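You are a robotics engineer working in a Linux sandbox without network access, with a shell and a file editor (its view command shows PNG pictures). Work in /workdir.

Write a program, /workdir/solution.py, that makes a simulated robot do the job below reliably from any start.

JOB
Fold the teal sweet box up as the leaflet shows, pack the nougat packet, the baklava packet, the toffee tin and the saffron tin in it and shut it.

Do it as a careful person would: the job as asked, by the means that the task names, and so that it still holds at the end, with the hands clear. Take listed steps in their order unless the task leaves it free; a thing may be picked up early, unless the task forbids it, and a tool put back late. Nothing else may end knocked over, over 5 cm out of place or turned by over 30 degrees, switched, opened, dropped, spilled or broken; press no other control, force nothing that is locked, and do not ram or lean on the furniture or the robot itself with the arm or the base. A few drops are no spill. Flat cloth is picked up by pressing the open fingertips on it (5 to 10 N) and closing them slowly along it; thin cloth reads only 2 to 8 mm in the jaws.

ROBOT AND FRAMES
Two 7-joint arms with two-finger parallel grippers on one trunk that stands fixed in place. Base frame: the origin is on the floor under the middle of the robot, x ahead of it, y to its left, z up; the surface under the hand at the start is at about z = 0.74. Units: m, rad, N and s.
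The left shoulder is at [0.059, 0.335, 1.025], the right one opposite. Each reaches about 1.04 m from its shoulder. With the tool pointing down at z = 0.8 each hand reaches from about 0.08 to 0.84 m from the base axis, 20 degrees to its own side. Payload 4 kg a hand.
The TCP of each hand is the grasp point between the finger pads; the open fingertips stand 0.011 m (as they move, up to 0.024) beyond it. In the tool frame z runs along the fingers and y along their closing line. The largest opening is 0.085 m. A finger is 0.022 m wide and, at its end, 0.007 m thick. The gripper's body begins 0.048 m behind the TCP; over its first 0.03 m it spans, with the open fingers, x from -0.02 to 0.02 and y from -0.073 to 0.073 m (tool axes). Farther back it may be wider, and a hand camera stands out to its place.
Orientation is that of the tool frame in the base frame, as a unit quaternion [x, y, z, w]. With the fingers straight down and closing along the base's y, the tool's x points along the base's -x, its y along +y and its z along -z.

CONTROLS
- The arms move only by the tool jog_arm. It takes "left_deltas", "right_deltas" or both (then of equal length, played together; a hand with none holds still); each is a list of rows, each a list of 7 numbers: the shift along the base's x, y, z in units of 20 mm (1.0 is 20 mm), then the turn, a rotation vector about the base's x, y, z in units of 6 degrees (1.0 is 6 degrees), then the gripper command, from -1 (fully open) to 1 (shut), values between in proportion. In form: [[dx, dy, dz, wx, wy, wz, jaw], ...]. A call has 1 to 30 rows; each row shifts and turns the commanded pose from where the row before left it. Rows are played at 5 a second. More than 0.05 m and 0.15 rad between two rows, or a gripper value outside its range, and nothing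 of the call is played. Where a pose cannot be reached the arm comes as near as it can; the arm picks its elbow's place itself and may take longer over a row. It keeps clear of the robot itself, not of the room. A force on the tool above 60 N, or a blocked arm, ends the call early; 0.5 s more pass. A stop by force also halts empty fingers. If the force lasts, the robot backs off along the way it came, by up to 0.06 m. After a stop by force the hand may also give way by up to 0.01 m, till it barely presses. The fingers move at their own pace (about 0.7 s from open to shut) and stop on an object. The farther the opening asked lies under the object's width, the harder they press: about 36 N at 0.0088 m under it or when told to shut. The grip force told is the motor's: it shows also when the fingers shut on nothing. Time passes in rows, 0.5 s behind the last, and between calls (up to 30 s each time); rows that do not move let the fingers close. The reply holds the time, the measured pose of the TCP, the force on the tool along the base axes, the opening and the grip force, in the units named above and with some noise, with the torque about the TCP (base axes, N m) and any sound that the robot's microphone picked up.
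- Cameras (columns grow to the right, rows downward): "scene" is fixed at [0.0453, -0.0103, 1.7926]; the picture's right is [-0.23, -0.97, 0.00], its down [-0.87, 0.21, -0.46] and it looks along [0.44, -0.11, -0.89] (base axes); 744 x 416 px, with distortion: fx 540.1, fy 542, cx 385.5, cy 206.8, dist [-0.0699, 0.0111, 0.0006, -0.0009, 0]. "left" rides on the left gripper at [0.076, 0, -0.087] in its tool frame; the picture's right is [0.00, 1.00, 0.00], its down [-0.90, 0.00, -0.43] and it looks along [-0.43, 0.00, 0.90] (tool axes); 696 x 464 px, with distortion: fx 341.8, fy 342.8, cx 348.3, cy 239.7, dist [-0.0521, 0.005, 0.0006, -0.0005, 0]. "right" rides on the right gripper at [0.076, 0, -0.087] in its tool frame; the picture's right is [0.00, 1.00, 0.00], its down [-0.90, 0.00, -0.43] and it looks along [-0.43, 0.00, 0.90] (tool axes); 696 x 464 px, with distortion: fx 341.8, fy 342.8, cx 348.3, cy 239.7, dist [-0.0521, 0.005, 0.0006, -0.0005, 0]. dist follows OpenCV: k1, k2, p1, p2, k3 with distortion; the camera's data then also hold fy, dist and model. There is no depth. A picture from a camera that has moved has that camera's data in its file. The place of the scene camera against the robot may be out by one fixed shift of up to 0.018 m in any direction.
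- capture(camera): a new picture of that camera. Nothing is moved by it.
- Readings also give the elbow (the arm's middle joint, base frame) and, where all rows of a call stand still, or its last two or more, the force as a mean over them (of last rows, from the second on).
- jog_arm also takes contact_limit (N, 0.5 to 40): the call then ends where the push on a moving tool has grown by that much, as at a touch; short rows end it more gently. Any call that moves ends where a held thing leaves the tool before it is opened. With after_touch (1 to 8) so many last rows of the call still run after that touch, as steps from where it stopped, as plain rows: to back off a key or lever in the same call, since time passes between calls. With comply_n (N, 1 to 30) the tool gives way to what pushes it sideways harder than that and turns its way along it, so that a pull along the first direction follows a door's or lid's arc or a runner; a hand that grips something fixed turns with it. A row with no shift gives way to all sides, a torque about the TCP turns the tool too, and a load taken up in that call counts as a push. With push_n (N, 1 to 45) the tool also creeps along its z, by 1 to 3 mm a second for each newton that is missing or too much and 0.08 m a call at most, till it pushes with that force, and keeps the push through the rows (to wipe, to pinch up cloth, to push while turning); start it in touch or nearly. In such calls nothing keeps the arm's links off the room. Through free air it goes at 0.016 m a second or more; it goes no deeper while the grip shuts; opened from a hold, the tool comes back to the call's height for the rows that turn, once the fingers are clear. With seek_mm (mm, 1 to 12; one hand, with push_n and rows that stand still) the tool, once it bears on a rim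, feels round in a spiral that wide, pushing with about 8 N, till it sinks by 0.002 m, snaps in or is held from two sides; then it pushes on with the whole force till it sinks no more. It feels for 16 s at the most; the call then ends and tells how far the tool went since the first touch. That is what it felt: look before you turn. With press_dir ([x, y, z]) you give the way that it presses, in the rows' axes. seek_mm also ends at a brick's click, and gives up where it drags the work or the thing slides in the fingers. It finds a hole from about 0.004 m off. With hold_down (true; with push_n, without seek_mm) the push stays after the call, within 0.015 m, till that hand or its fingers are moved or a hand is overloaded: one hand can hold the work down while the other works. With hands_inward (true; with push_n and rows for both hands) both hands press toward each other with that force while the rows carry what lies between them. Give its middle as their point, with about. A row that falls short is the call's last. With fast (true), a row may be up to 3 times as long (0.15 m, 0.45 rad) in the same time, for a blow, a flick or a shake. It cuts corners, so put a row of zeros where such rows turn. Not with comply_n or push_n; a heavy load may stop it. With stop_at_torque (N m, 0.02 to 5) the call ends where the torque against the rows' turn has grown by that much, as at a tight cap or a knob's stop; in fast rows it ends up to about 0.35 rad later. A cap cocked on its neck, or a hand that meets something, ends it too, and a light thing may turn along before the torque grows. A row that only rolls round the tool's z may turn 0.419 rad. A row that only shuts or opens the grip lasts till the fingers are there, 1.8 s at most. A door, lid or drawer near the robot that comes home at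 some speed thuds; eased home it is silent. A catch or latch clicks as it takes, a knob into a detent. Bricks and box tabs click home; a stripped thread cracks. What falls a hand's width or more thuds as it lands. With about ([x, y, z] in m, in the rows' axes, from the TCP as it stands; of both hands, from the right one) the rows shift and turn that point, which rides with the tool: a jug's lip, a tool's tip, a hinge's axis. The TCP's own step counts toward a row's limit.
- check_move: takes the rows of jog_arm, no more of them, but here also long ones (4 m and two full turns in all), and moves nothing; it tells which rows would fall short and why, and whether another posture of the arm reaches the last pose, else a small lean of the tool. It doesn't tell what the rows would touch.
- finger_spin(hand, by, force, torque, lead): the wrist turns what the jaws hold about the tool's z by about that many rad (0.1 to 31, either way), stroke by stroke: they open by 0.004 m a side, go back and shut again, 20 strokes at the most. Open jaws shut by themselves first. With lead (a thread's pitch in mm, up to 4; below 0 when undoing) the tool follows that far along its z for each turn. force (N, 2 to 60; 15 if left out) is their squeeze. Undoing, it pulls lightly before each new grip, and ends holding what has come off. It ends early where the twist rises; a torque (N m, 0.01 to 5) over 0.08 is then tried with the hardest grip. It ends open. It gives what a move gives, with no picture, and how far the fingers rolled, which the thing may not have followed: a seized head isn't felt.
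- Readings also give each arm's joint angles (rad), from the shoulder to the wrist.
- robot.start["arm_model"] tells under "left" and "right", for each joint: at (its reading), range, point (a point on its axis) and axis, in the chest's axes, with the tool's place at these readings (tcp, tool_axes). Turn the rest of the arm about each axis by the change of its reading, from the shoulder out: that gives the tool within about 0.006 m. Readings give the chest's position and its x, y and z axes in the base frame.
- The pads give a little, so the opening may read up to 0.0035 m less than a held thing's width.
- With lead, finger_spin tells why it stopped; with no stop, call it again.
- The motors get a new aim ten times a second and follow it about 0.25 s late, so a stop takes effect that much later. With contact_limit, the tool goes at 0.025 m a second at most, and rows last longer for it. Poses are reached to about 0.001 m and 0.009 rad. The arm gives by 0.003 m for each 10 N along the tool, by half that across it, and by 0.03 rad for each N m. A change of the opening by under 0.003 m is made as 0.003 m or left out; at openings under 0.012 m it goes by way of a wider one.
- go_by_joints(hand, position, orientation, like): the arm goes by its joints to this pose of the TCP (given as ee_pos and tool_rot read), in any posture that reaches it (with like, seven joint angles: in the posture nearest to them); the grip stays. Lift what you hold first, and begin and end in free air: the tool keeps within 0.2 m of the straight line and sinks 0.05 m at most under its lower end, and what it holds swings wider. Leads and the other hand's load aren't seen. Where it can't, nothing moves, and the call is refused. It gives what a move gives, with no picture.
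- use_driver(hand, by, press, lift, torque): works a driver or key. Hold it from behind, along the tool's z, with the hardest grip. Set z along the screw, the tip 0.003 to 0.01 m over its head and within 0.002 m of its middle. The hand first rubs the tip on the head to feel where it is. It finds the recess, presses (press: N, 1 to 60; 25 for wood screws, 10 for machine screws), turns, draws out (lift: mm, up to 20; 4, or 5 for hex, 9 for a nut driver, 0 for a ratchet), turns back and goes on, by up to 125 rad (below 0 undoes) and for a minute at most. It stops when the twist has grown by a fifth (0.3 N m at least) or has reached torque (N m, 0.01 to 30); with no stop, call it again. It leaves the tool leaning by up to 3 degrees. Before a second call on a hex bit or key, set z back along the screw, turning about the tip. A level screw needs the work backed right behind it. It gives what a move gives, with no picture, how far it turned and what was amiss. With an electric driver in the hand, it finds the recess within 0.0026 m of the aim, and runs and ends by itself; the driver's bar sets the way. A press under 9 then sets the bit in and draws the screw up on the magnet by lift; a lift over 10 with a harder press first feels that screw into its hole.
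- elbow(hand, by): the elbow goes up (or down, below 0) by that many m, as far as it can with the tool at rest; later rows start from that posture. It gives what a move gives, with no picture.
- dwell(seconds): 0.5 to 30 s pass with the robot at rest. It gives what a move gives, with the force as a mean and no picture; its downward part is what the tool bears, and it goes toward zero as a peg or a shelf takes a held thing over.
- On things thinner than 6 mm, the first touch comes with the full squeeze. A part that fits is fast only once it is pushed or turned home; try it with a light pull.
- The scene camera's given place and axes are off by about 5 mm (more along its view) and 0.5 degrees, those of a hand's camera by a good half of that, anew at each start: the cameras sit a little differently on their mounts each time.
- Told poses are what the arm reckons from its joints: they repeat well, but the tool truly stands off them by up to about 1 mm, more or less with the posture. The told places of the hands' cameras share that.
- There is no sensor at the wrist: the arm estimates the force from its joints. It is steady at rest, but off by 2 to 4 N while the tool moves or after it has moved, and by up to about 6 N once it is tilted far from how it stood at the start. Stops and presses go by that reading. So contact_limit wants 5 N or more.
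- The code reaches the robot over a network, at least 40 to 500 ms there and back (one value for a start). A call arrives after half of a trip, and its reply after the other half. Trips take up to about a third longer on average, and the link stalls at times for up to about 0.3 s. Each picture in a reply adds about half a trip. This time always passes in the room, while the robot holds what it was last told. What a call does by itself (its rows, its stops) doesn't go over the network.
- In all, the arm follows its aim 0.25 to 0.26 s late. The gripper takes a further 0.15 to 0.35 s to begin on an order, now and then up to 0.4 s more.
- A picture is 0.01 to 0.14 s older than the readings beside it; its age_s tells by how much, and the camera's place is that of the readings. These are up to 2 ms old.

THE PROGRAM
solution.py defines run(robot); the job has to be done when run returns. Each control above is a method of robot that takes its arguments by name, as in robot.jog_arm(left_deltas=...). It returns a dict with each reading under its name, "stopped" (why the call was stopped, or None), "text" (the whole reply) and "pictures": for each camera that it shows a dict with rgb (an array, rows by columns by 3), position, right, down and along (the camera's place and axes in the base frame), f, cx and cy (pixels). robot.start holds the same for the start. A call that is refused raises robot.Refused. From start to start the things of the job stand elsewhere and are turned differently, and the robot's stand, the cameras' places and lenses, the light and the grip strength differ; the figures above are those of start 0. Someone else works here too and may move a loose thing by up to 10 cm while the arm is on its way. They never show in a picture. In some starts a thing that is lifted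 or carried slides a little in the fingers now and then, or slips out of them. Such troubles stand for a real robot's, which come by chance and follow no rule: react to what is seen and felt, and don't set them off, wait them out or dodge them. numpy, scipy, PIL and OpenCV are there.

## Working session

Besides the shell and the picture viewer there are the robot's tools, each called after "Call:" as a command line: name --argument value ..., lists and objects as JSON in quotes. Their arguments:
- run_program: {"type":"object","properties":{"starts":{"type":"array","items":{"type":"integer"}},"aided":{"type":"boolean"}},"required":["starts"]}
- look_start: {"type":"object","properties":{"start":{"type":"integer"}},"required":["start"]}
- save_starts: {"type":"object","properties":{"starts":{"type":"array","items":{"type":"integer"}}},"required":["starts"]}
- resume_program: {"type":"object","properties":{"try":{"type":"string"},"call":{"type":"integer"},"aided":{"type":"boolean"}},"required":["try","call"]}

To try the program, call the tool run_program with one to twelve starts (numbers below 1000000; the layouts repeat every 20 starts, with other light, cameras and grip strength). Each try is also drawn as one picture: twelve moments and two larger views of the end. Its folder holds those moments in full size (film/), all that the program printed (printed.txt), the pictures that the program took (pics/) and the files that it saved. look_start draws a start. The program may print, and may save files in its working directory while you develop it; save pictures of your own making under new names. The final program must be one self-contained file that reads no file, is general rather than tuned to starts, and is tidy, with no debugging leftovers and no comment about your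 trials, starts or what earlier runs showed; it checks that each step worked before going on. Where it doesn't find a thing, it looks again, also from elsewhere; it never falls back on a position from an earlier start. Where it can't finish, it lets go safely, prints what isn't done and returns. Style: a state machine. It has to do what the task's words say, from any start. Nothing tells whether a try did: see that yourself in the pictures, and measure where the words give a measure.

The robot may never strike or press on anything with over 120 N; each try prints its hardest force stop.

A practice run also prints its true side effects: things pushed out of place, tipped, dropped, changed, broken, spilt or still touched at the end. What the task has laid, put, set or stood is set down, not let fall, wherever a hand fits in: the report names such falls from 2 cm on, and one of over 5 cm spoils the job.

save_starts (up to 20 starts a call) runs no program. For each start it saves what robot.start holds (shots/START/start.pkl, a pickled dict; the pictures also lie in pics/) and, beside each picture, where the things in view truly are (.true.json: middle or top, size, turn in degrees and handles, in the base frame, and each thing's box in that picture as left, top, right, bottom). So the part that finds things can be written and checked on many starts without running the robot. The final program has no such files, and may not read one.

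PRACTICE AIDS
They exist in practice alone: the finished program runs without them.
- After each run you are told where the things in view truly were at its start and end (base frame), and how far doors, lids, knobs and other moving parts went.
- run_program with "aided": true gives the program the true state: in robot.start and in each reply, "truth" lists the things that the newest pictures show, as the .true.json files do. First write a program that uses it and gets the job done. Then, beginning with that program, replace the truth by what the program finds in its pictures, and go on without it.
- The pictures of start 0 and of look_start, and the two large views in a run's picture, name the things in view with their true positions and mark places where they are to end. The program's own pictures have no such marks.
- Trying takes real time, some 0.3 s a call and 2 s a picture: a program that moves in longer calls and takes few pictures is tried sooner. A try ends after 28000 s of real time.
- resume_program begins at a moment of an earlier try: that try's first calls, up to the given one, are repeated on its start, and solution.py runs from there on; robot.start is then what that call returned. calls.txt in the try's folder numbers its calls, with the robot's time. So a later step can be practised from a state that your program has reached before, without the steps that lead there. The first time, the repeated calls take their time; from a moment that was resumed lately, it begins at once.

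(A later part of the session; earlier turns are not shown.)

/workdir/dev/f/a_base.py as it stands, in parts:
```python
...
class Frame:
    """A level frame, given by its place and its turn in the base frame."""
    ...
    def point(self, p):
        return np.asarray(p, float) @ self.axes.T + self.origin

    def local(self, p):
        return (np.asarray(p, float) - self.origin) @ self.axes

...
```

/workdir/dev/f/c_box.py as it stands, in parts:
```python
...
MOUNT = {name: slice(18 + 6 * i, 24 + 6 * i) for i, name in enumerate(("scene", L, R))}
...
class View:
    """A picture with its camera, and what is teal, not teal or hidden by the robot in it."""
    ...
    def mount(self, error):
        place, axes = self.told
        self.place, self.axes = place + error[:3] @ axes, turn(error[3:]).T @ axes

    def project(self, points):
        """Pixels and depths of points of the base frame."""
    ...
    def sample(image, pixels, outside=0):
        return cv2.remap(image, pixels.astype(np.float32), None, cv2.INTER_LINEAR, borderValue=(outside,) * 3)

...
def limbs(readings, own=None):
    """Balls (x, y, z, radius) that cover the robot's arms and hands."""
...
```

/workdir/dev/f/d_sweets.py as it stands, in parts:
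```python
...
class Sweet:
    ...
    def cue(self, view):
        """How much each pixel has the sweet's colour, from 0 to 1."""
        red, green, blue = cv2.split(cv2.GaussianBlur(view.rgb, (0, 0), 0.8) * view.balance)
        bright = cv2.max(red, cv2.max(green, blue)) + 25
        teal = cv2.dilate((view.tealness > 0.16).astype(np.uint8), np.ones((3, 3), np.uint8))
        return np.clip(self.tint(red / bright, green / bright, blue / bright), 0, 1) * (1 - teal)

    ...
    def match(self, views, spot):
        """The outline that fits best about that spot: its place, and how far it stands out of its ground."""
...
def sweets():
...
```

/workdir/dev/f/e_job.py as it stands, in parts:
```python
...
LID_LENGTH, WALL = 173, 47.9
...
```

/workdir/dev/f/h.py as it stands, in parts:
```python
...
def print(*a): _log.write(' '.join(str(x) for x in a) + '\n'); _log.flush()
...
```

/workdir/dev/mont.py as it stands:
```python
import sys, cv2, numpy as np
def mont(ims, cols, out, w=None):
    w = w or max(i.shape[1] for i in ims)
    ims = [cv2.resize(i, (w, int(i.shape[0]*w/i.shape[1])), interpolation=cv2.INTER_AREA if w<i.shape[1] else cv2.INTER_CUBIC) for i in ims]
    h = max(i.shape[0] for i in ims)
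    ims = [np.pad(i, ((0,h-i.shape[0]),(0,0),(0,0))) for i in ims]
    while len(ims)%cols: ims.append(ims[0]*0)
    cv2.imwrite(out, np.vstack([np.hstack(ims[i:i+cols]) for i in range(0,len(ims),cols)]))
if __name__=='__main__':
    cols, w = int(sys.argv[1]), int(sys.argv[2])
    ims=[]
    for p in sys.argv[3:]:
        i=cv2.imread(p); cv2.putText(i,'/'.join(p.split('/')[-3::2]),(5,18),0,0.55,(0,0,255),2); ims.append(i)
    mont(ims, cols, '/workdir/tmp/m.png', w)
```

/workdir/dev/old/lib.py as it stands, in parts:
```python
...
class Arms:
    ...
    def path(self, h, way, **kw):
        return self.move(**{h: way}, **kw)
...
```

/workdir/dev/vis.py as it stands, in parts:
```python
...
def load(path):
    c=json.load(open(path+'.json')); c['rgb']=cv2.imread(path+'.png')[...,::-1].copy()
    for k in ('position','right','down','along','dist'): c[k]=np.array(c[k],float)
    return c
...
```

View /workdir/tmp/m.png

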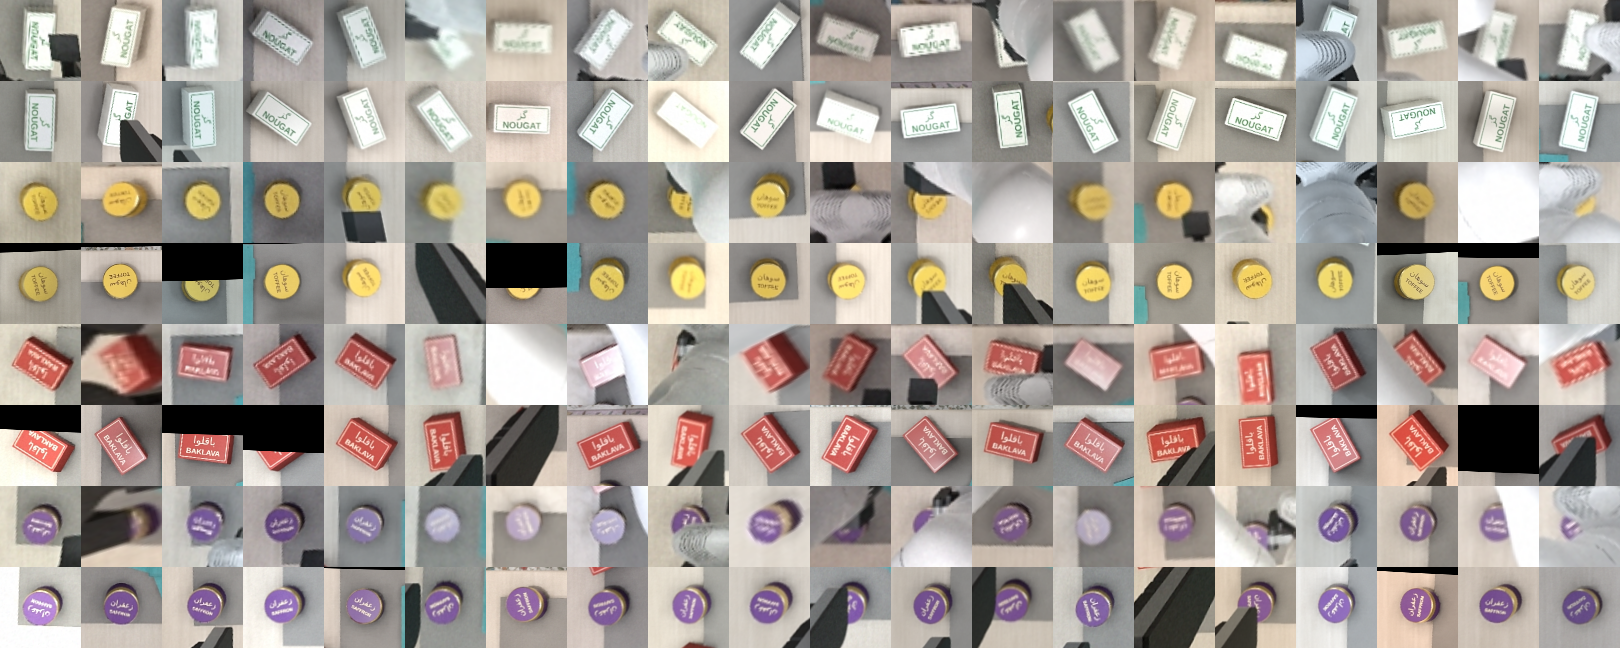

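```bash
cd /workdir/runs; for d in 035_*; do echo $d $(ls $d/pics/*.png | wc -l); done; ls 035_start40/pics | grep png | tr '\n' ' ' | sed 's/.png//g' | cut -c1-900; du -sh 035_start40; df -h /workdir | tail -1
```

```text
035_start40 199
035_start43 234
035_start45 192
035_start46 194
035_start49 178
035_start53 198
000_left 000_right 000_scene 002_scene 003_left 004_right 010_scene 011_left 012_right 014_scene 015_left 016_right 018_scene 019_left 020_right 025_scene 026_left 027_right 030_scene 031_left 032_right 037_scene 038_left 039_right 044_scene 045_left 046_right 051_scene 052_left 053_right 055_scene 056_left 057_right 059_scene 060_left 061_right 069_scene 070_left 071_right 077_scene 078_left 079_right 083_scene 084_left 085_right 098_scene 099_left 100_right 120_scene 121_left 122_right 126_scene 127_left 128_right 130_scene 131_left 132_right 136_scene 137_left 138_right 140_scene 141_left 142_right 147_scene 148_left 149_right 151_scene 152_left 153_right 158_scene 159_left 160_right 162_scene 163_left 164_right 166_scene 167_left 168_right 172_scene 173_left 174_right 178_scene 179_left 180_right 184_scene 185_left 186_right 190_scene 191_left 192_right 194_scene 195_left 196_right 1
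84M	035_start40
/dev/vda        252G  2.2G   79G   3% /
```

```bash
cd /workdir/dev; cat > rp.py <<'E'
"""Replay of a run's looks: rp.load(dir) -> (captures by harness call number, events)."""
import pickle, json, glob, os, numpy as np, cv2, time, sys
for f in ('a_base','c_box','d_sweets'): exec(open(f'/workdir/dev/f/{f}.py').read())
from mont import mont
np.set_printoptions(suppress=True, linewidth=200, precision=1)
class Run:
    def __init__(s, d):
        s.d = d = '/workdir/runs/' + d; s.ev = []; s.cap = {}
        pics = sorted(p for p in glob.glob(d + '/pics/*.png') if not os.path.basename(p).startswith('000'))
        with open(d + '/looks.pkl', 'rb') as f:
            while True:
                try: e = pickle.load(f)
                except EOFError: break
                if e[0] == 'capture':
                    p = pics[len(s.cap)]; assert e[2] in p; s.cap[e[1]] = (p, e[2], e[3])
                elif e[1]: s.ev.append(e)
    def img(s, n): return cv2.imread(s.cap[n][0])
    def view(s, n, state=None, balances={}):
        p, cam, r = s.cap[n]; pic = json.load(open(p[:-4] + '.json')); pic['rgb'] = cv2.imread(p)[..., ::-1]
        v = View(cam, pic, limbs(r, cam)); v.readings = r
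        if state is not None: v.mount(state[MOUNT[cam]])
        v.balance = balances.get(cam, v.balance); return v
    def views(s, n, cams, state=None, balances={}):
        return [s.view(max(k for k in s.cap if k <= n and s.cap[k][1] == c), state, balances) for c in cams]
if __name__ == '__main__':
    ims = []; R_ = {}
    for a in sys.argv[3:]:
        d, ns = a.split(':'); r = Run(d)
        ims += [r.img(int(n)) for n in ns.split(',')]
    mont(ims, int(sys.argv[1]), '/workdir/tmp/m.png', int(sys.argv[2]))
E
python3 rp.py 3 520 035_start40:231,232,226 035_start46:194,195 035_start43:264
```

```text
(no output)
```

View /workdir/tmp/m.png

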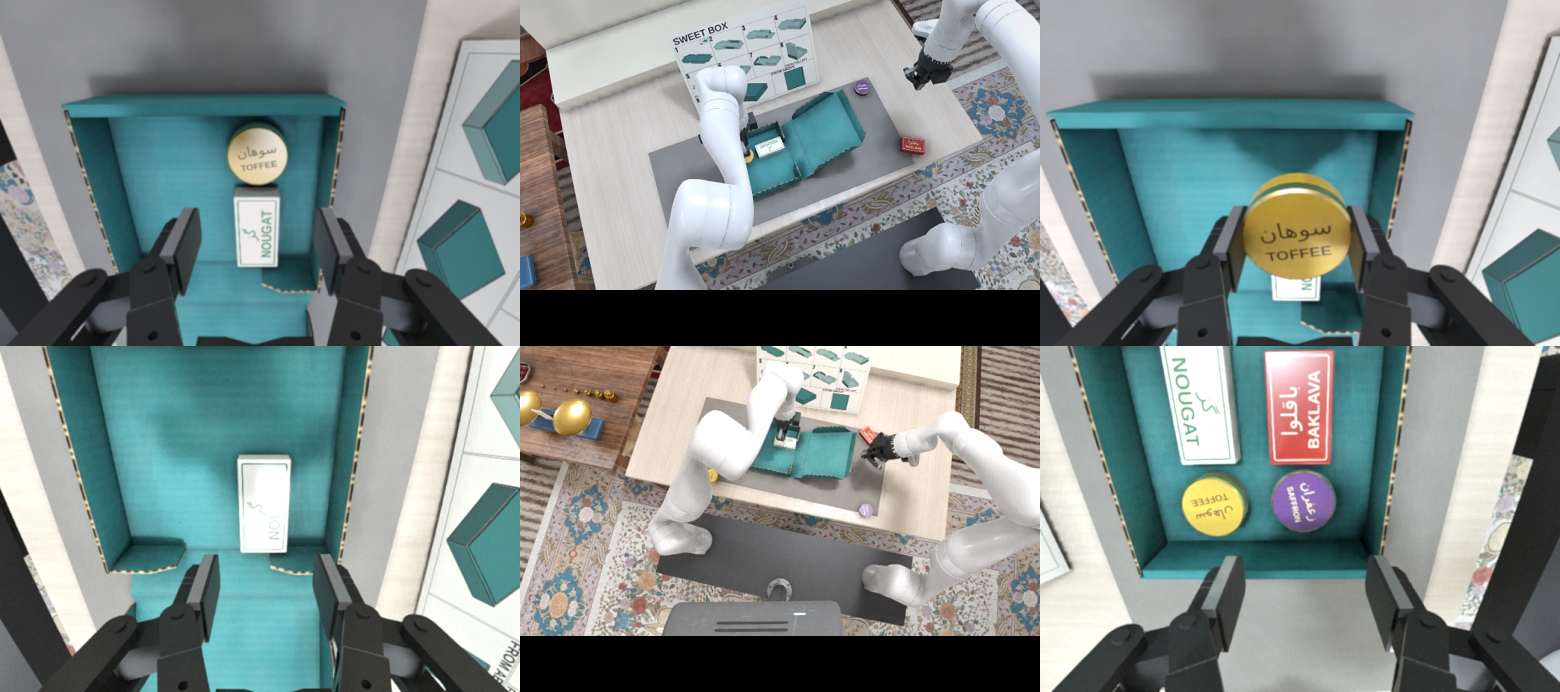

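```bash
cd /workdir/runs; sed -n '/^ 274 /,$p' 035_start53/log.txt | grep -E "set_down|NOTE|Setb|STOP" | cut -c1-100 | awk '{print $1,$4,$5,$8,$9,$10}' | tr '\n' ';' | cut -c1-1500; echo; echo; sed -n '/^ 246 /,/^ 268 /p' 035_start45/log.txt | grep -v "^  LOOK" | cut -c1-200 | head -22; echo; sed -n '/== shut/,/^ 311 /p' 035_start49/log.txt | cut -c1-150
```

```text
== shut call 280 t404
 281 t410 travel l 0,139,85 d0,-1,1 F1,-1,1 r -1,-327,158 d-1,0,0 F2,1,0 
  LOOK 284 ok=True q[337, 487] cpu0.24 at 496,191,744,2 err -0.4,0.3,0.4,-0.1 bw:23/30 l:9/-0
 285 t412 shut l 0,105,13 d0,0,-1 F1,0,1 r 0,-287,99 d0,0,0 F1,1,0 
 286 t416 shut r 0,28,99 d0,0,1 F2,1,2 l=68 nw=88 Fw=88
 287 t419 shut l 0,99,100 d0,0,-1 F1,0,2 
 288 t421 shut r 0,-104,40 d0,0,0 F1,-1,0 bw=90
 289 t424 shut l 0,90,57 d0,4,0 F-1,7,5 r 0,-105,40 d0,-5,-1 F-1,-8,1 bw=88 fl=32
 290 t426 shut l 0,108,54 d0,0,-1 F-1,1,0 r 1,-103,40 d1,1,0 F1,0,2 bw=90 fl=36
 291 t428 shut l -1,55,87 d-1,0,-1 F0,-1,0 l=78 fl=40
 292 t430 shut l 1,57,55 d1,-1,4 F-1,-1,10 l=91 fl=-3
 293 t432 shut l 1,170,188 d1,0,-2 F1,-1,0 r 0,-220,191 d0,0,1 F2,1,-1 bw=48 l=49 fl=18 nw=86 Fw=86
  LOOK 297 ok=True q[274, 400] cpu0.28 at 496,192,744,2 err -0.9,0.2,0.4,0.0 bw:47/48 l:49/49 fl:65/18
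Setback in shutting the lid: the lid didn't stay shut
 298 t438 back_off l 1,172,199 d0,0,-1 F0,-1,0 r 0,-224,200 d1,0,1 F2,1,0 
  LOOK 301 ok=True q[278, 402] cpu0.31 at 496,192,744,2 err -1.0,0.2,0.4,0.1 bw:47/48 l:49/49 fl:65/18
== shut call 301 t438
 302 t441 travel l 1,140,83 d1,0,-1 F0,0,1 r 0,-205,239 d0,0,1 F1,2,2 
  LOOK 305 ok=True q[288, 430] cpu0.32 at 496,193,744,2 err -0.6,0.8,0.4,0.1 fl:65/18
 306 t444 shut l -1,105,15 d-1,0,1 F0,0,-1 r 0,-166,177 d0,0,-1 F3,1,2 
   STOP stopped in row 10 (right hand): the force on the tool passed its limit at 87 N (the readings are from after th
 307 t447 shut r 10,2,181 d0,0,0 F2,-3,5 bw=65 l=60 nw=88 Fw=88
Setback in shutting the lid: stopped in row 10 (right hand): the force on the tool passed its limit at 87 N (the readings are from after the stop); th
 308 t450 back_off l 0,155,94 d0,-1,0 F1,0,1 r 9,-7,194 d0,0,-4 F3,0,1 nw=86 Fw=86
  LOOK 311 ok=True q[155, 230] cpu0.34 at 504,203,744,6 err -0.2,0.4,0.4,-0.4 bw:68/64 l:54/59 fl:59/19
== shut call 311 t450
 312 t453 travel l 0,139,83 d0,-1,-1 F0,0,0 r 0,-206,234 d0,0,-4 F1,1,1 bw=51 l=51
  LOOK 315 ok=True q[295, 427] cpu0.29 at 504,203,744,6 err -0.4,0.2,0.4,-0.2 fl:59/19
 316 t456 shut l 0,105,15 d0,0,1 F0,-1,0 r 0,-165,177 d0,0,0 F1,1,0 
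   STOP stopped in row 10 (right hand): the force on the tool passed its limit at 84 N (the readings are from after th
 317 t459 shut r 12,1,180 d0,0,0 F3,-2,5 bw=65 l=61 nbe=97
Setback in shutting the lid: stopped in row 10 (right hand): the force on the tool passed its limit at 84 N (the readings are from after the stop); th
 318 t462 back_off l 1,157,93 d0,-1,0 F0,0,0 r 10,-8,194 d-1,0,-4 F3,1,0 bw=63 nbe=90
  LOOK 321 ok=True q[190, 238] cpu0.40 at 511,216,744,10 err -0.6,0.8,0.4,-0.4 bw:67/63 l:55/60 fl:58/19
== shut call 321 t462
 322 t466 travel l 0,138,84 d0,-2,0 F1,0,1 r 0,-206,234 d0,0,-3 F1,1,1 bw=51 l=51
  LOOK 325 ok=True q[315, 442] cpu0.32 at 512,216,744,10 err -0.5,1.2,0.4,-0.2 fl:58/19
 326 t469 shut l 0,105,14 d0,0,0 F-1,0,1 r -1,-165,178 d-1,0,1 F1,1,2 
   STOP stopped in row 10 (right hand): the force on the tool passed its limit at 69 N (the readings are from after th
 327 t471 shut r 10,0,180 d0,0,0 F-1,-3,4 bw=65 l=60 nbe=98
Setback in shutting the lid: stopped in row 10 (right hand): the force on the tool passed its limit at 69 N (the readings are from after the stop); th
 328 t474 back_off l 1,154,92 d0,-2,-1 F0,0,0 r 9,-9,195 d0,0,-3 F2,2,-1 bw=63 nbe=90
  LOOK 331 ok=True q[197, 251] cpu0.36 at 518,228,744,13 err -0.7,0.1,0.4,-0.5 bw:66/63 l:56/60 fl:53/19
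== shut call 331 t474
 332 t478 travel l 0,138,83 d0,-2,-1 F0,-1,0 r 0,-205,234 d0,0,-3 F3,0,1 bw=51 l=51
  LOOK 335 ok=True q[307, 435] cpu0.34 at 519,228,744,14 err -0.5,0.1,0.4,-0.4 fl:53/19
 336 t481 shut l 0,105,14 d0,0,0 F0,0,1 r 0,-166,178 d0,0,0 F1,0,1 
   STOP stopped in row 10 (right hand): the force on the tool passed its limit at 93 N (the readings are from after th
 337 t484 shut r 14,-1,177 d0,0,0 F1,-1,3 bw=65 l=60 nbe=99
Setback in shutting the lid: stopped in row 10 (right hand): the force on the tool passed its limit at 93 N (the readings are from after the stop); th
 338 t486 back_off l 1,158,94 d-1,-1,0 F0,0,0 r 13,-11,196 d0,0,-2 F1,1,2 bw=62 nbe=90
  LOOK 341 ok=True q[174, 240] cpu0.38 at 526,245,744,18 err -1.0,0.4,0.4,-0.8 bw:72/62 l:46/60 fl:59/19
Not done: shutting the lid
```

```bash
cd /workdir/dev; sed -n '/def close_lid/,/^    def [a-z_]*(/p' st.py | head -70; cat e18.py | head -80
```

```text
def close_lid(A, bend=104):
    stop = reachable(A, L, at(0, 105, 14, 270, (0, 28), 0))
    start = wedge_pose(A, 34) + shift(v=-14)
    A.move(left=[stop + shift(0, 35, 70), STILL, stop + shift(v=10), stop], right=[start + shift(0, -40, 60), STILL, start])
    A.go(R, *[wedge_pose(A, a) for a in (34, 46, 60)], *[lid_pose(A, a, 140, l) for a, l in ((75, 28), (90, 22), (110, 20), (130, 22), (145, 25), (158, 25))], STILL); A.show("158")
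    A.go(L, stop + shift(v=14), stop + shift(0, 50, 60), at(v=150, w=130), on_flap(A, 68, 47) + shift(w=22), STILL, on_flap(A, 68, 56), STILL); A.cap(L); A.show("handed")
    brace = reachable(A, R, at(0, -93.3 - 11 * cosd(15), 43 - 11 * sind(15), -270, (0, -15), 0))
    A.go(R, lid_pose(A, 158, 125, 25) + shift(w=25), brace + shift(0, -20, 55), brace + shift(v=-10), STILL, brace, STILL); A.cap(R); A.show("braced")
    def both(l, lf, n): return loaded(A, L, on_flap(A, l, lf), np.array([0, n, 0])), loaded(A, R, brace, np.array([0, -n, 0]))

def run(robot):
    A = Arms(robot)
    k = layout(A)
    true_frame(A)
    hold = Hold(A, R, 40, -12, 24)
    A.move(left=[at(-100, 170, 170, 180, (0, 0), 0)], right=[hold.above(110) + shift(v=-60)], fast=True)
    A.take(robot.elbow(hand=R, by=0.3)); A.take(robot.elbow(hand=L, by=0.3))
    A.cap("scene")
    A.move(left=[at(-160, 18, 80)], right=[hold.above(12), hold.above(0)])
    try:
        e = fold_side(A, -1, hold)
        old, hold = hold, Hold(A, R, -40, -12, 24)
        far = reachable(A, L, at(150, 30, 85, 180, (-5, 0)))
        A.move(left=[e.at(-3, 45), e.at(16, 85) + shift(v=50), at(0, 90, 95), far], right=[old.above(0), old.above(14), hold.above(14), hold.above(0)])
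        true_frame(A)
        e = fold_side(A, 1, hold)
        true_frame(A)
        A.move(left=[e.at(-3, 45), e.at(16, 85), reachable(A, L, at(120, 125, 90, 180, (0, 8)))], right=[hold.against()])
        fold_ear(A, L, 1, 1, 180)
        fold_ear(A, L, -1, 1, 180)
        old, hold = hold, Hold(A, R, -10, 8, 24)
        A.move(right=[old.above(0), old.above(12), hold.above(12), hold.above(0)], left=[at(-30, 180, 85)])
        A.cap("scene")
        true_frame(A)
        front_first(A, -10, hold)
        true_frame(A)
        front_roll(A, 35)
        true_frame(A)
        lock(A, 35)
        true_frame(A)
        hold = back_ears(A)
        A.cap("scene")
        hold = wings(A, hold)
        A.cap("scene"); true_frame(A); A.take(robot.elbow(hand=L, by=0.3))
        raise_lid(A, hold)
        pack_all(A, hold)
        A.cap("scene"); true_frame(A)
        close_lid(A, (102, 108, 114)[k % 3])
    except Short: print("gave up")
```

```bash
cd /workdir/dev; sed -n '/def close_lid/,$p' st.py | sed -n '10,32p'; sed -n '/== pack/,$p' ../runs/035_start53/log.txt | grep -a -A2 "^ 2[78][0-9] \|^ [34][0-9][0-9] " | grep -aE "set_down|thud|held" | awk '{print $1,$5,$8}' | tr '\n' ';' | cut -c1-1200; echo; grep -a -B3 -A22 "thud" ../runs/035_start45/log.txt | grep -v "LOOK" | cut -c1-220 | head -24; for k in 4 8; do echo; grep -a -A22 '158' ../runs/031_start$k/log.txt | tail -26 | cut -c1-200; done | tail -30
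```

```text
    for step in ((70, 68, 3), (72, 82, 5), (73, 92, 6.5), (73.5, bend, 8), (76.5, bend, 8), (79.5, bend - 3, 8)):
        l, r = both(*step)
        A.move(left=[l, STILL], right=[r]); A.show(f"tuck {step}")
    A.cap(L)
    A.move(left=[on_flap(A, 80, 92), on_flap(A, 80, 92) + shift(v=14), STILL], right=[brace], step=10); A.show("released")
    top = lambda a: reachable(A, L, at(0, -91.8 + 160 * -cosd(a) + 11 * cosd(15), 50.9 + 160 * sind(a) + 11 * sind(15), 270, (0, 15), 0))
    A.go(L, at(v=115, w=112), top(170) + shift(w=25), STILL); A.show("above")
    for a in (171, 174, 177, 180):
        A.go(L, top(a) - shift(v=21), STILL); A.show(f"{a}")
    A.go(L, loaded(A, L, top(181) - shift(v=21), 6 * UP), STILL); A.show("home")
    A.move(left=[at(w=70), at(0, 150, 200)], right=[brace + shift(v=-15), at(0, -200, 200)]); A.cap("scene"); A.show("off")
    A.take(A.robot.dwell(seconds=10)); A.show("later")
270 -61,-420,-1 g51.9/18;271 -62,-418,-1 g59.7/0;272 -62,-419,109 g59.7/0;289 -60,-421,11 g51.9/19;290 -60,-420,-1 g51.9/19;309 -60,-419,10 g51.9/19;310 -59,-419,-1 g51.9/18;311 -59,-419,-1 g59.7/0;312 -59,-420,109 g59.7/0;333 -58,-418,11 g51.9/18;334 -57,-418,0 g51.9/19;335 -57,-418,0 g59.7/0;336 -58,-418,110 g59.7/0;353 -57,-418,11 g51.9/18;354 -57,-418,-1 g51.9/18;355 -57,-418,-1 g59.7/0;356 -56,-419,111 g59.7/0;373 -55,-418,10 g51.3/17;374 -55,-418,-1 g51.3/17;375 -55,-418,-1 g60.3/0;376 -56,-418,110 g60.3/0;393 -54,-420,11 g51.3/19;394 -55,-419,1 g51.3/19;395 -54,-419,1 g60.0/0;396 -54,-419,110 g60.0/0;413 -53,-419,11 g50.7/18;414 -53,-419,-2 g50.7/19;415 -53,-419,-2 g60.0/0;416 -54,-419,110 g60.0/0;

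  FIND 246 saf True *e-3,3,0 f0.43 m0.72 true 34,-412,9 y-64.0 t0
 247 t350 pick_up r 34,-408,-1 d0,0,0 F0,0,0 g51.7/18 
 248 t351 pick_up r 33,-407,30 d0,0,0 F0,1,-1 g51.7/18 
   NOTE heard: thud
   STOP stopped in row 7 (right hand): the held thing left the tool; the commanded pose is now the measured one
 249 t353 travel r 26,-360,180 d0,0,0 F1,0,1 g48.5/0 
Setback in packing the sweets: stopped in row 7 (right hand): the held thing left the tool; the commanded pose is now the measured one
 250 t355 back_off l 1,229,200 d-1,1,0 F0,0,-2 r 27,-360,200 d0,0,0 F1,0,-1 g48.5/0 
== pack call 253 t355
  FIND 256 saf True *e-2,2,0 f0.43 m0.41 true 34,-414,9 y-59.0 t0
 257 t359 travel r 32,-412,98 d0,0,-1 F1,1,1 g80.4/0 
 258 t360 pick_up r 32,-412,99 d0,0,1 F1,1,1 g80.4/0 
  FIND 259 saf True *e-2,5,0 f0.39 m0.72 true 34,-414,9 y-59.0 t0
 260 t362 pick_up r 32,-410,44 d0,0,1 F0,1,0 g80.4/0 
  FIND 261 saf True *e-2,3,0 f0.47 m0.73 true 34,-414,9 y-59.0 t0
 262 t365 pick_up r 32,-409,-1 d0,0,1 F1,0,0 g50.7/18 
 263 t366 pick_up r 32,-409,31 d0,0,1 F-1,0,-2 g50.7/18 
   NOTE right hand out of reach, approached as far as the arm can: row 15 (row 15: joint 4 at its end (1 is at the shoulder); short by 0.042 m and 0.0 rad)
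 264 t370 travel r -26,-44,180 d0,0,0 F0,0,-1 g50.7/17 
Setback in packing the sweets: a pose is out of reach
 265 t374 travel r 32,-409,18 d0,0,0 F1,-1,0 g50.7/18 
 266 t375 set_down r 32,-409,11 d0,1,1 F1,1,1 g50.7/18 
 267 t376 set_down r 32,-409,-1 d0,0,3 F1,0,7 g50.7/18 
 268 t378 set_down r 32,-408,-1 d0,1,3 F2,0,2 g60.0/0 
tuck (76.5, 108, 8) t311 l 4,85,66 d4,3,0 F2,5,3 r -1,-102,42 d-1,-3,1 F-1,-9,-2 l=75 lf=113 
tuck (79.5, 105, 8) t312 l 4,87,57 d4,3,1 F0,4,3 r -1,-102,42 d-1,-2,1 F-1,-9,-2 l=78 
released t314 l 3,109,55 d3,1,0 F-1,-1,1 r -1,-104,42 d-1,0,2 F1,-2,-2 l=81 lf=93 bw=88 
above t316 l 4,77,106 d4,1,0 F-2,1,2 r -1,-104,42 d-1,0,2 F1,-3,-2  
171 t317 l 3,57,79 d3,1,0 F-1,1,2 r -1,-104,42 d-1,0,2 F1,-3,-2  
174 t318 l 4,58,71 d4,1,1 F-1,0,3 r -1,-104,42 d-1,0,2 F1,-3,-3 l=86 
177 t319 l 3,59,63 d3,1,0 F0,-1,3 r -1,-104,42 d-1,0,2 F1,-3,-3 l=89 lf=90 
180 t320 l 3,59,54 d3,1,0 F-2,0,2 r -1,-104,42 d-1,0,2 F1,-3,-3 l=92 lf=88 
home t322 l 3,59,49 d4,1,1 F1,-1,2 r -1,-104,42 d-1,0,2 F1,-2,-3 l=94 lf=86 
off t324 l 3,152,200 d3,2,0 F0,-1,1 r -1,-200,202 d-1,0,2 F-1,-1,-1  
later t335 l 3,151,200 d3,1,0 F0,-1,1 r -1,-200,201 d-1,0,1 F-1,-2,-1  

158 t285 l -2,106,15 d-2,1,1 F0,0,0 r 0,29,100 d0,2,1 F-1,1,2 l=67 
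handed t287 l -1,99,102 d-1,1,2 F0,0,3 r 0,29,99 d0,1,0 F-1,1,2 l=69 
braced t290 l -1,99,102 d-1,1,2 F1,0,2 r 0,-103,41 d0,1,0 F-2,1,1 bw=90 
tuck (70, 68, 3) t291 l -1,98,92 d-1,3,2 F0,2,2 r 0,-103,41 d0,-1,0 F-3,-1,2 l=70 lf=61 
tuck (72, 82, 5) t292 l -1,95,83 d-1,4,1 F1,4,2 r 0,-103,41 d0,-2,0 F-3,-2,2 l=72 lf=77 
tuck (73, 92, 6.5) t293 l -1,92,78 d-1,5,1 F0,5,2 r 0,-103,41 d0,-3,0 F-3,-4,2 l=74 lf=88 
tuck (73.5, 114, 8) t294 l -1,84,76 d-1,6,1 F1,7,1 r 0,-103,41 d0,-4,0 F-2,-5,1 lf=112 
tuck (76.5, 114, 8) t295 l -1,85,67 d-1,5,1 F1,5,1 r 0,-103,41 d0,-3,0 F-1,-4,1 l=77 lf=116 
tuck (79.5, 111, 8) t296 l -1,87,58 d-1,5,1 F1,4,2 r 0,-102,41 d0,-3,0 F-1,-4,1 l=79 
released t297 l -2,109,56 d-2,1,1 F0,-1,0 r 0,-103,41 d0,1,0 F-1,1,1 lf=95 
above t299 l -2,77,108 d-2,1,1 F-2,0,0 r 0,-103,41 d0,1,1 F-1,1,2  
171 t300 l -1,57,79 d-1,1,1 F-1,-1,0 r 0,-103,41 d0,1,1 F-1,0,2  
174 t301 l -2,58,72 d-2,1,1 F0,0,0 r 0,-103,41 d0,1,1 F-1,1,1 l=84 
177 t302 l -2,59,63 d-2,2,1 F0,1,0 r 0,-103,41 d0,1,1 F-1,1,2 l=87 lf=92 
180 t303 l -2,59,55 d-2,1,1 F0,0,1 r 0,-103,41 d0,1,1 F-1,1,2 l=90 lf=90 
home t304 l -4,59,48 d-2,1,1 F2,1,0 r 0,-103,41 d0,1,1 F-1,1,2 l=92 lf=88 
off t306 l -2,150,200 d-2,0,0 F0,-1,1 r 0,-198,200 d0,2,0 F-2,2,1  
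later t317 l -2,150,200 d-2,0,0 F0,0,0 r 0,-198,200 d0,2,0 F-2,2,1  
```

```bash
cd /workdir/dev; python3 rp.py 3 520 035_start49:282,283,284,295,296,297
```

```text
(no output)
```

View /workdir/tmp/m.png

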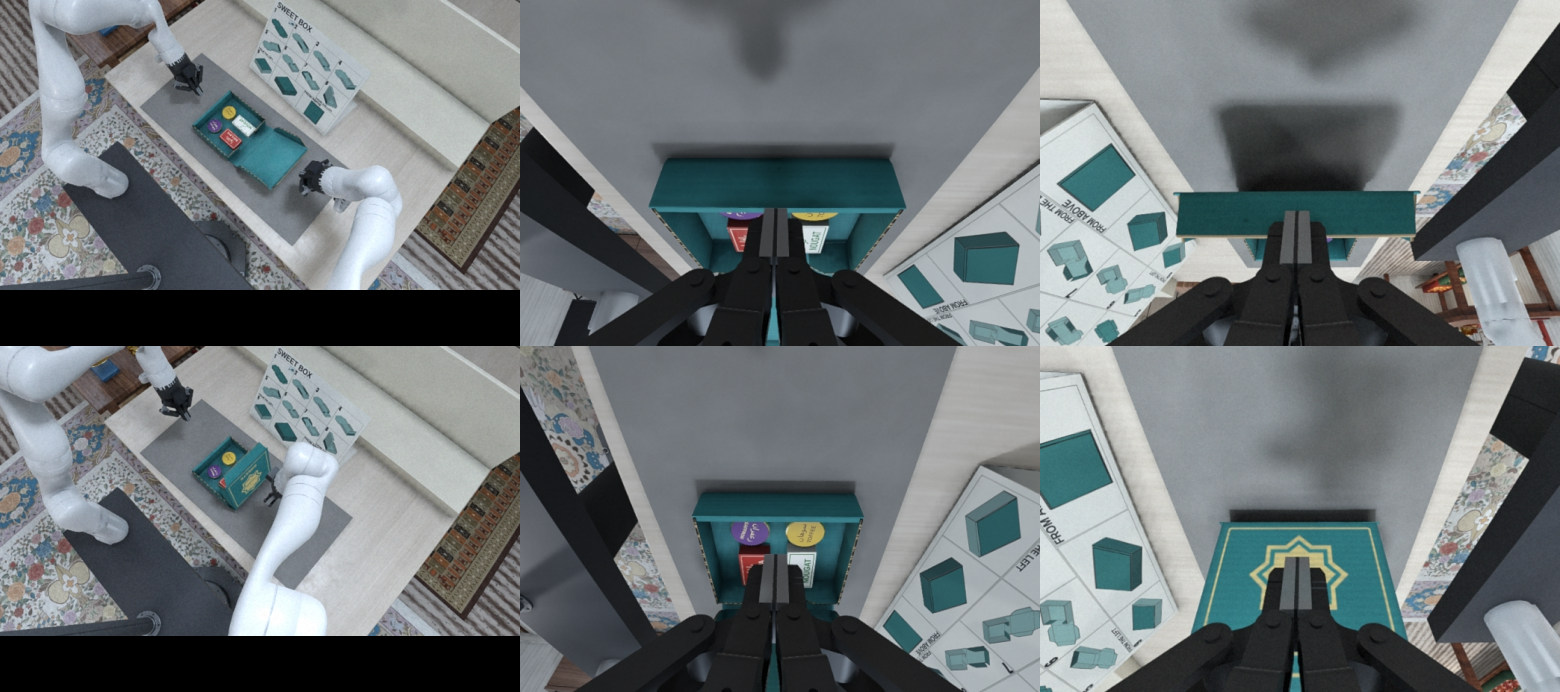

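```bash
cd /workdir/dev
cat > ds.py <<'E'
from rp import *
rows=[]
for d in sys.argv[1:]:
    r=Run(d); seen=set()
    for e in r.ev:
        if e[0]!='find': continue
        _,n,cams,name,mid,half,floor,state,bal,t=e
        if not t: continue
        s=[x for x in sweets() if x.name==name][0]
        tp=np.array([*(np.array(t['centre'])*1000)]); top=tp[2]+s.size[2]/2
        for v in r.views(n,cams,state,bal):
            key=(name,v.name,tuple((v.place/20).round()),tuple((tp/10).round()))
            if key in seen: continue
            seen.add(key)
            s.place=np.array([tp[0],tp[1],t['yaw']])
            g=np.stack(np.meshgrid(np.linspace(-.33,.33,9)*s.size[0],np.linspace(-.33,.33,9)*s.size[1],[0]),-1).reshape(-1,3)
            px,dep=v.project(Frame(tp[0],tp[1],top,t['yaw']).point(g))
            if dep.min()<40 or (v.sample(v.hidden,px[None],1)>0).mean()>0.1: continue
            col=(v.sample(v.rgb,px[None])[0]*v.balance).mean(0)
            p,f=s.match([v],np.array([tp[0],tp[1],top]))
            intray=np.abs(Frame(*state[:4]).local(tp)[:2]).max()<95
            rows.append((name[:3],d[-2:],n,v.name,intray,dep.mean(),col,f,np.linalg.norm(p[:2]-tp[:2]),v.sample(s.cue(v),px[None]).mean()))
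pickle.dump(rows,open('/workdir/tmp/ds.pkl','wb'))
for nm in ('nou','tof','bak','saf'):
    for cam in ('scene','hand'):
        R_=[x for x in rows if x[0]==nm and (x[3]=='scene')==(cam=='scene')]
        c=np.array([x[6] for x in R_]); b=c.max(1)+25
        q=lambda a:np.percentile(a,[0,10,50,90,100]).round(2).tolist()
        print(nm,cam,len(R_),'r-g',q((c[:,0]-c[:,1])/b),'b-g',q((c[:,2]-c[:,1])/b),'\n    max',q(c.max(1).round()),'fit',q([x[7] for x in R_]),'err',q([round(x[8]) for x in R_]),'cue',q([float(x[9]) for x in R_]))
E
python3 ds.py 035_start{40,43,45,46,49,53}
```

```text
nou scene 4 r-g [-0.04, -0.04, -0.03, -0.03, -0.02] b-g [-0.03, -0.03, -0.02, -0.01, -0.01] 
    max [192.0, 193.2, 205.0, 222.4, 226.0] fit [0.2, 0.27, 0.47, 0.54, 0.55] err [2.0, 2.6, 4.5, 7.1, 8.0] cue [0.1, 0.11, 0.17, 0.26, 0.28]
nou hand 34 r-g [-0.04, -0.04, -0.02, -0.01, -0.0] b-g [-0.04, -0.03, -0.01, 0.02, 0.03] 
    max [193.0, 201.5, 226.0, 251.7, 256.0] fit [0.42, 0.5, 0.64, 0.72, 0.73] err [0.0, 0.0, 1.0, 1.7, 3.0] cue [0.0, 0.01, 0.13, 0.23, 0.27]
tof scene 5 r-g [0.09, 0.1, 0.12, 0.13, 0.13] b-g [-0.4, -0.4, -0.38, -0.38, -0.37] 
    max [172.0, 173.6, 189.0, 226.8, 236.0] fit [0.29, 0.31, 0.37, 0.4, 0.41] err [1.0, 1.0, 2.0, 12.2, 15.0] cue [0.96, 0.97, 0.98, 0.99, 0.99]
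tof hand 31 r-g [0.05, 0.06, 0.07, 0.11, 0.12] b-g [-0.39, -0.36, -0.2, -0.13, -0.12] 
    max [183.0, 193.0, 217.0, 236.0, 242.0] fit [0.27, 0.36, 0.51, 0.57, 0.6] err [0.0, 1.0, 1.0, 2.0, 13.0] cue [0.01, 0.02, 0.23, 0.98, 1.0]
bak scene 3 r-g [0.05, 0.05, 0.07, 0.27, 0.32] b-g [-0.03, -0.03, -0.01, 0.03, 0.04] 
    max [170.0, 180.8, 224.0, 257.6, 266.0] fit [0.44, 0.44, 0.45, 0.51, 0.52] err [1.0, 1.2, 2.0, 3.6, 4.0] cue [0.01, 0.02, 0.07, 0.79, 0.97]
bak hand 17 r-g [0.09, 0.32, 0.38, 0.42, 0.43] b-g [-0.04, -0.04, -0.03, -0.01, 0.02] 
    max [148.0, 155.4, 183.0, 213.2, 233.0] fit [0.28, 0.43, 0.52, 0.58, 0.61] err [0.0, 1.0, 1.0, 4.0, 6.0] cue [0.26, 0.76, 0.86, 0.92, 0.96]
saf scene 5 r-g [0.04, 0.06, 0.09, 0.11, 0.12] b-g [0.12, 0.14, 0.18, 0.19, 0.19] 
    max [88.0, 93.6, 150.0, 168.6, 175.0] fit [0.17, 0.18, 0.23, 0.41, 0.41] err [2.0, 2.4, 3.0, 3.6, 4.0] cue [0.37, 0.45, 0.66, 0.73, 0.76]
saf hand 44 r-g [0.03, 0.08, 0.13, 0.15, 0.17] b-g [0.1, 0.17, 0.2, 0.26, 0.29] 
    max [91.0, 99.9, 126.5, 185.7, 213.0] fit [0.24, 0.28, 0.39, 0.53, 0.62] err [0.0, 1.0, 2.0, 4.7, 13.0] cue [0.18, 0.65, 0.72, 0.8, 0.81]
```

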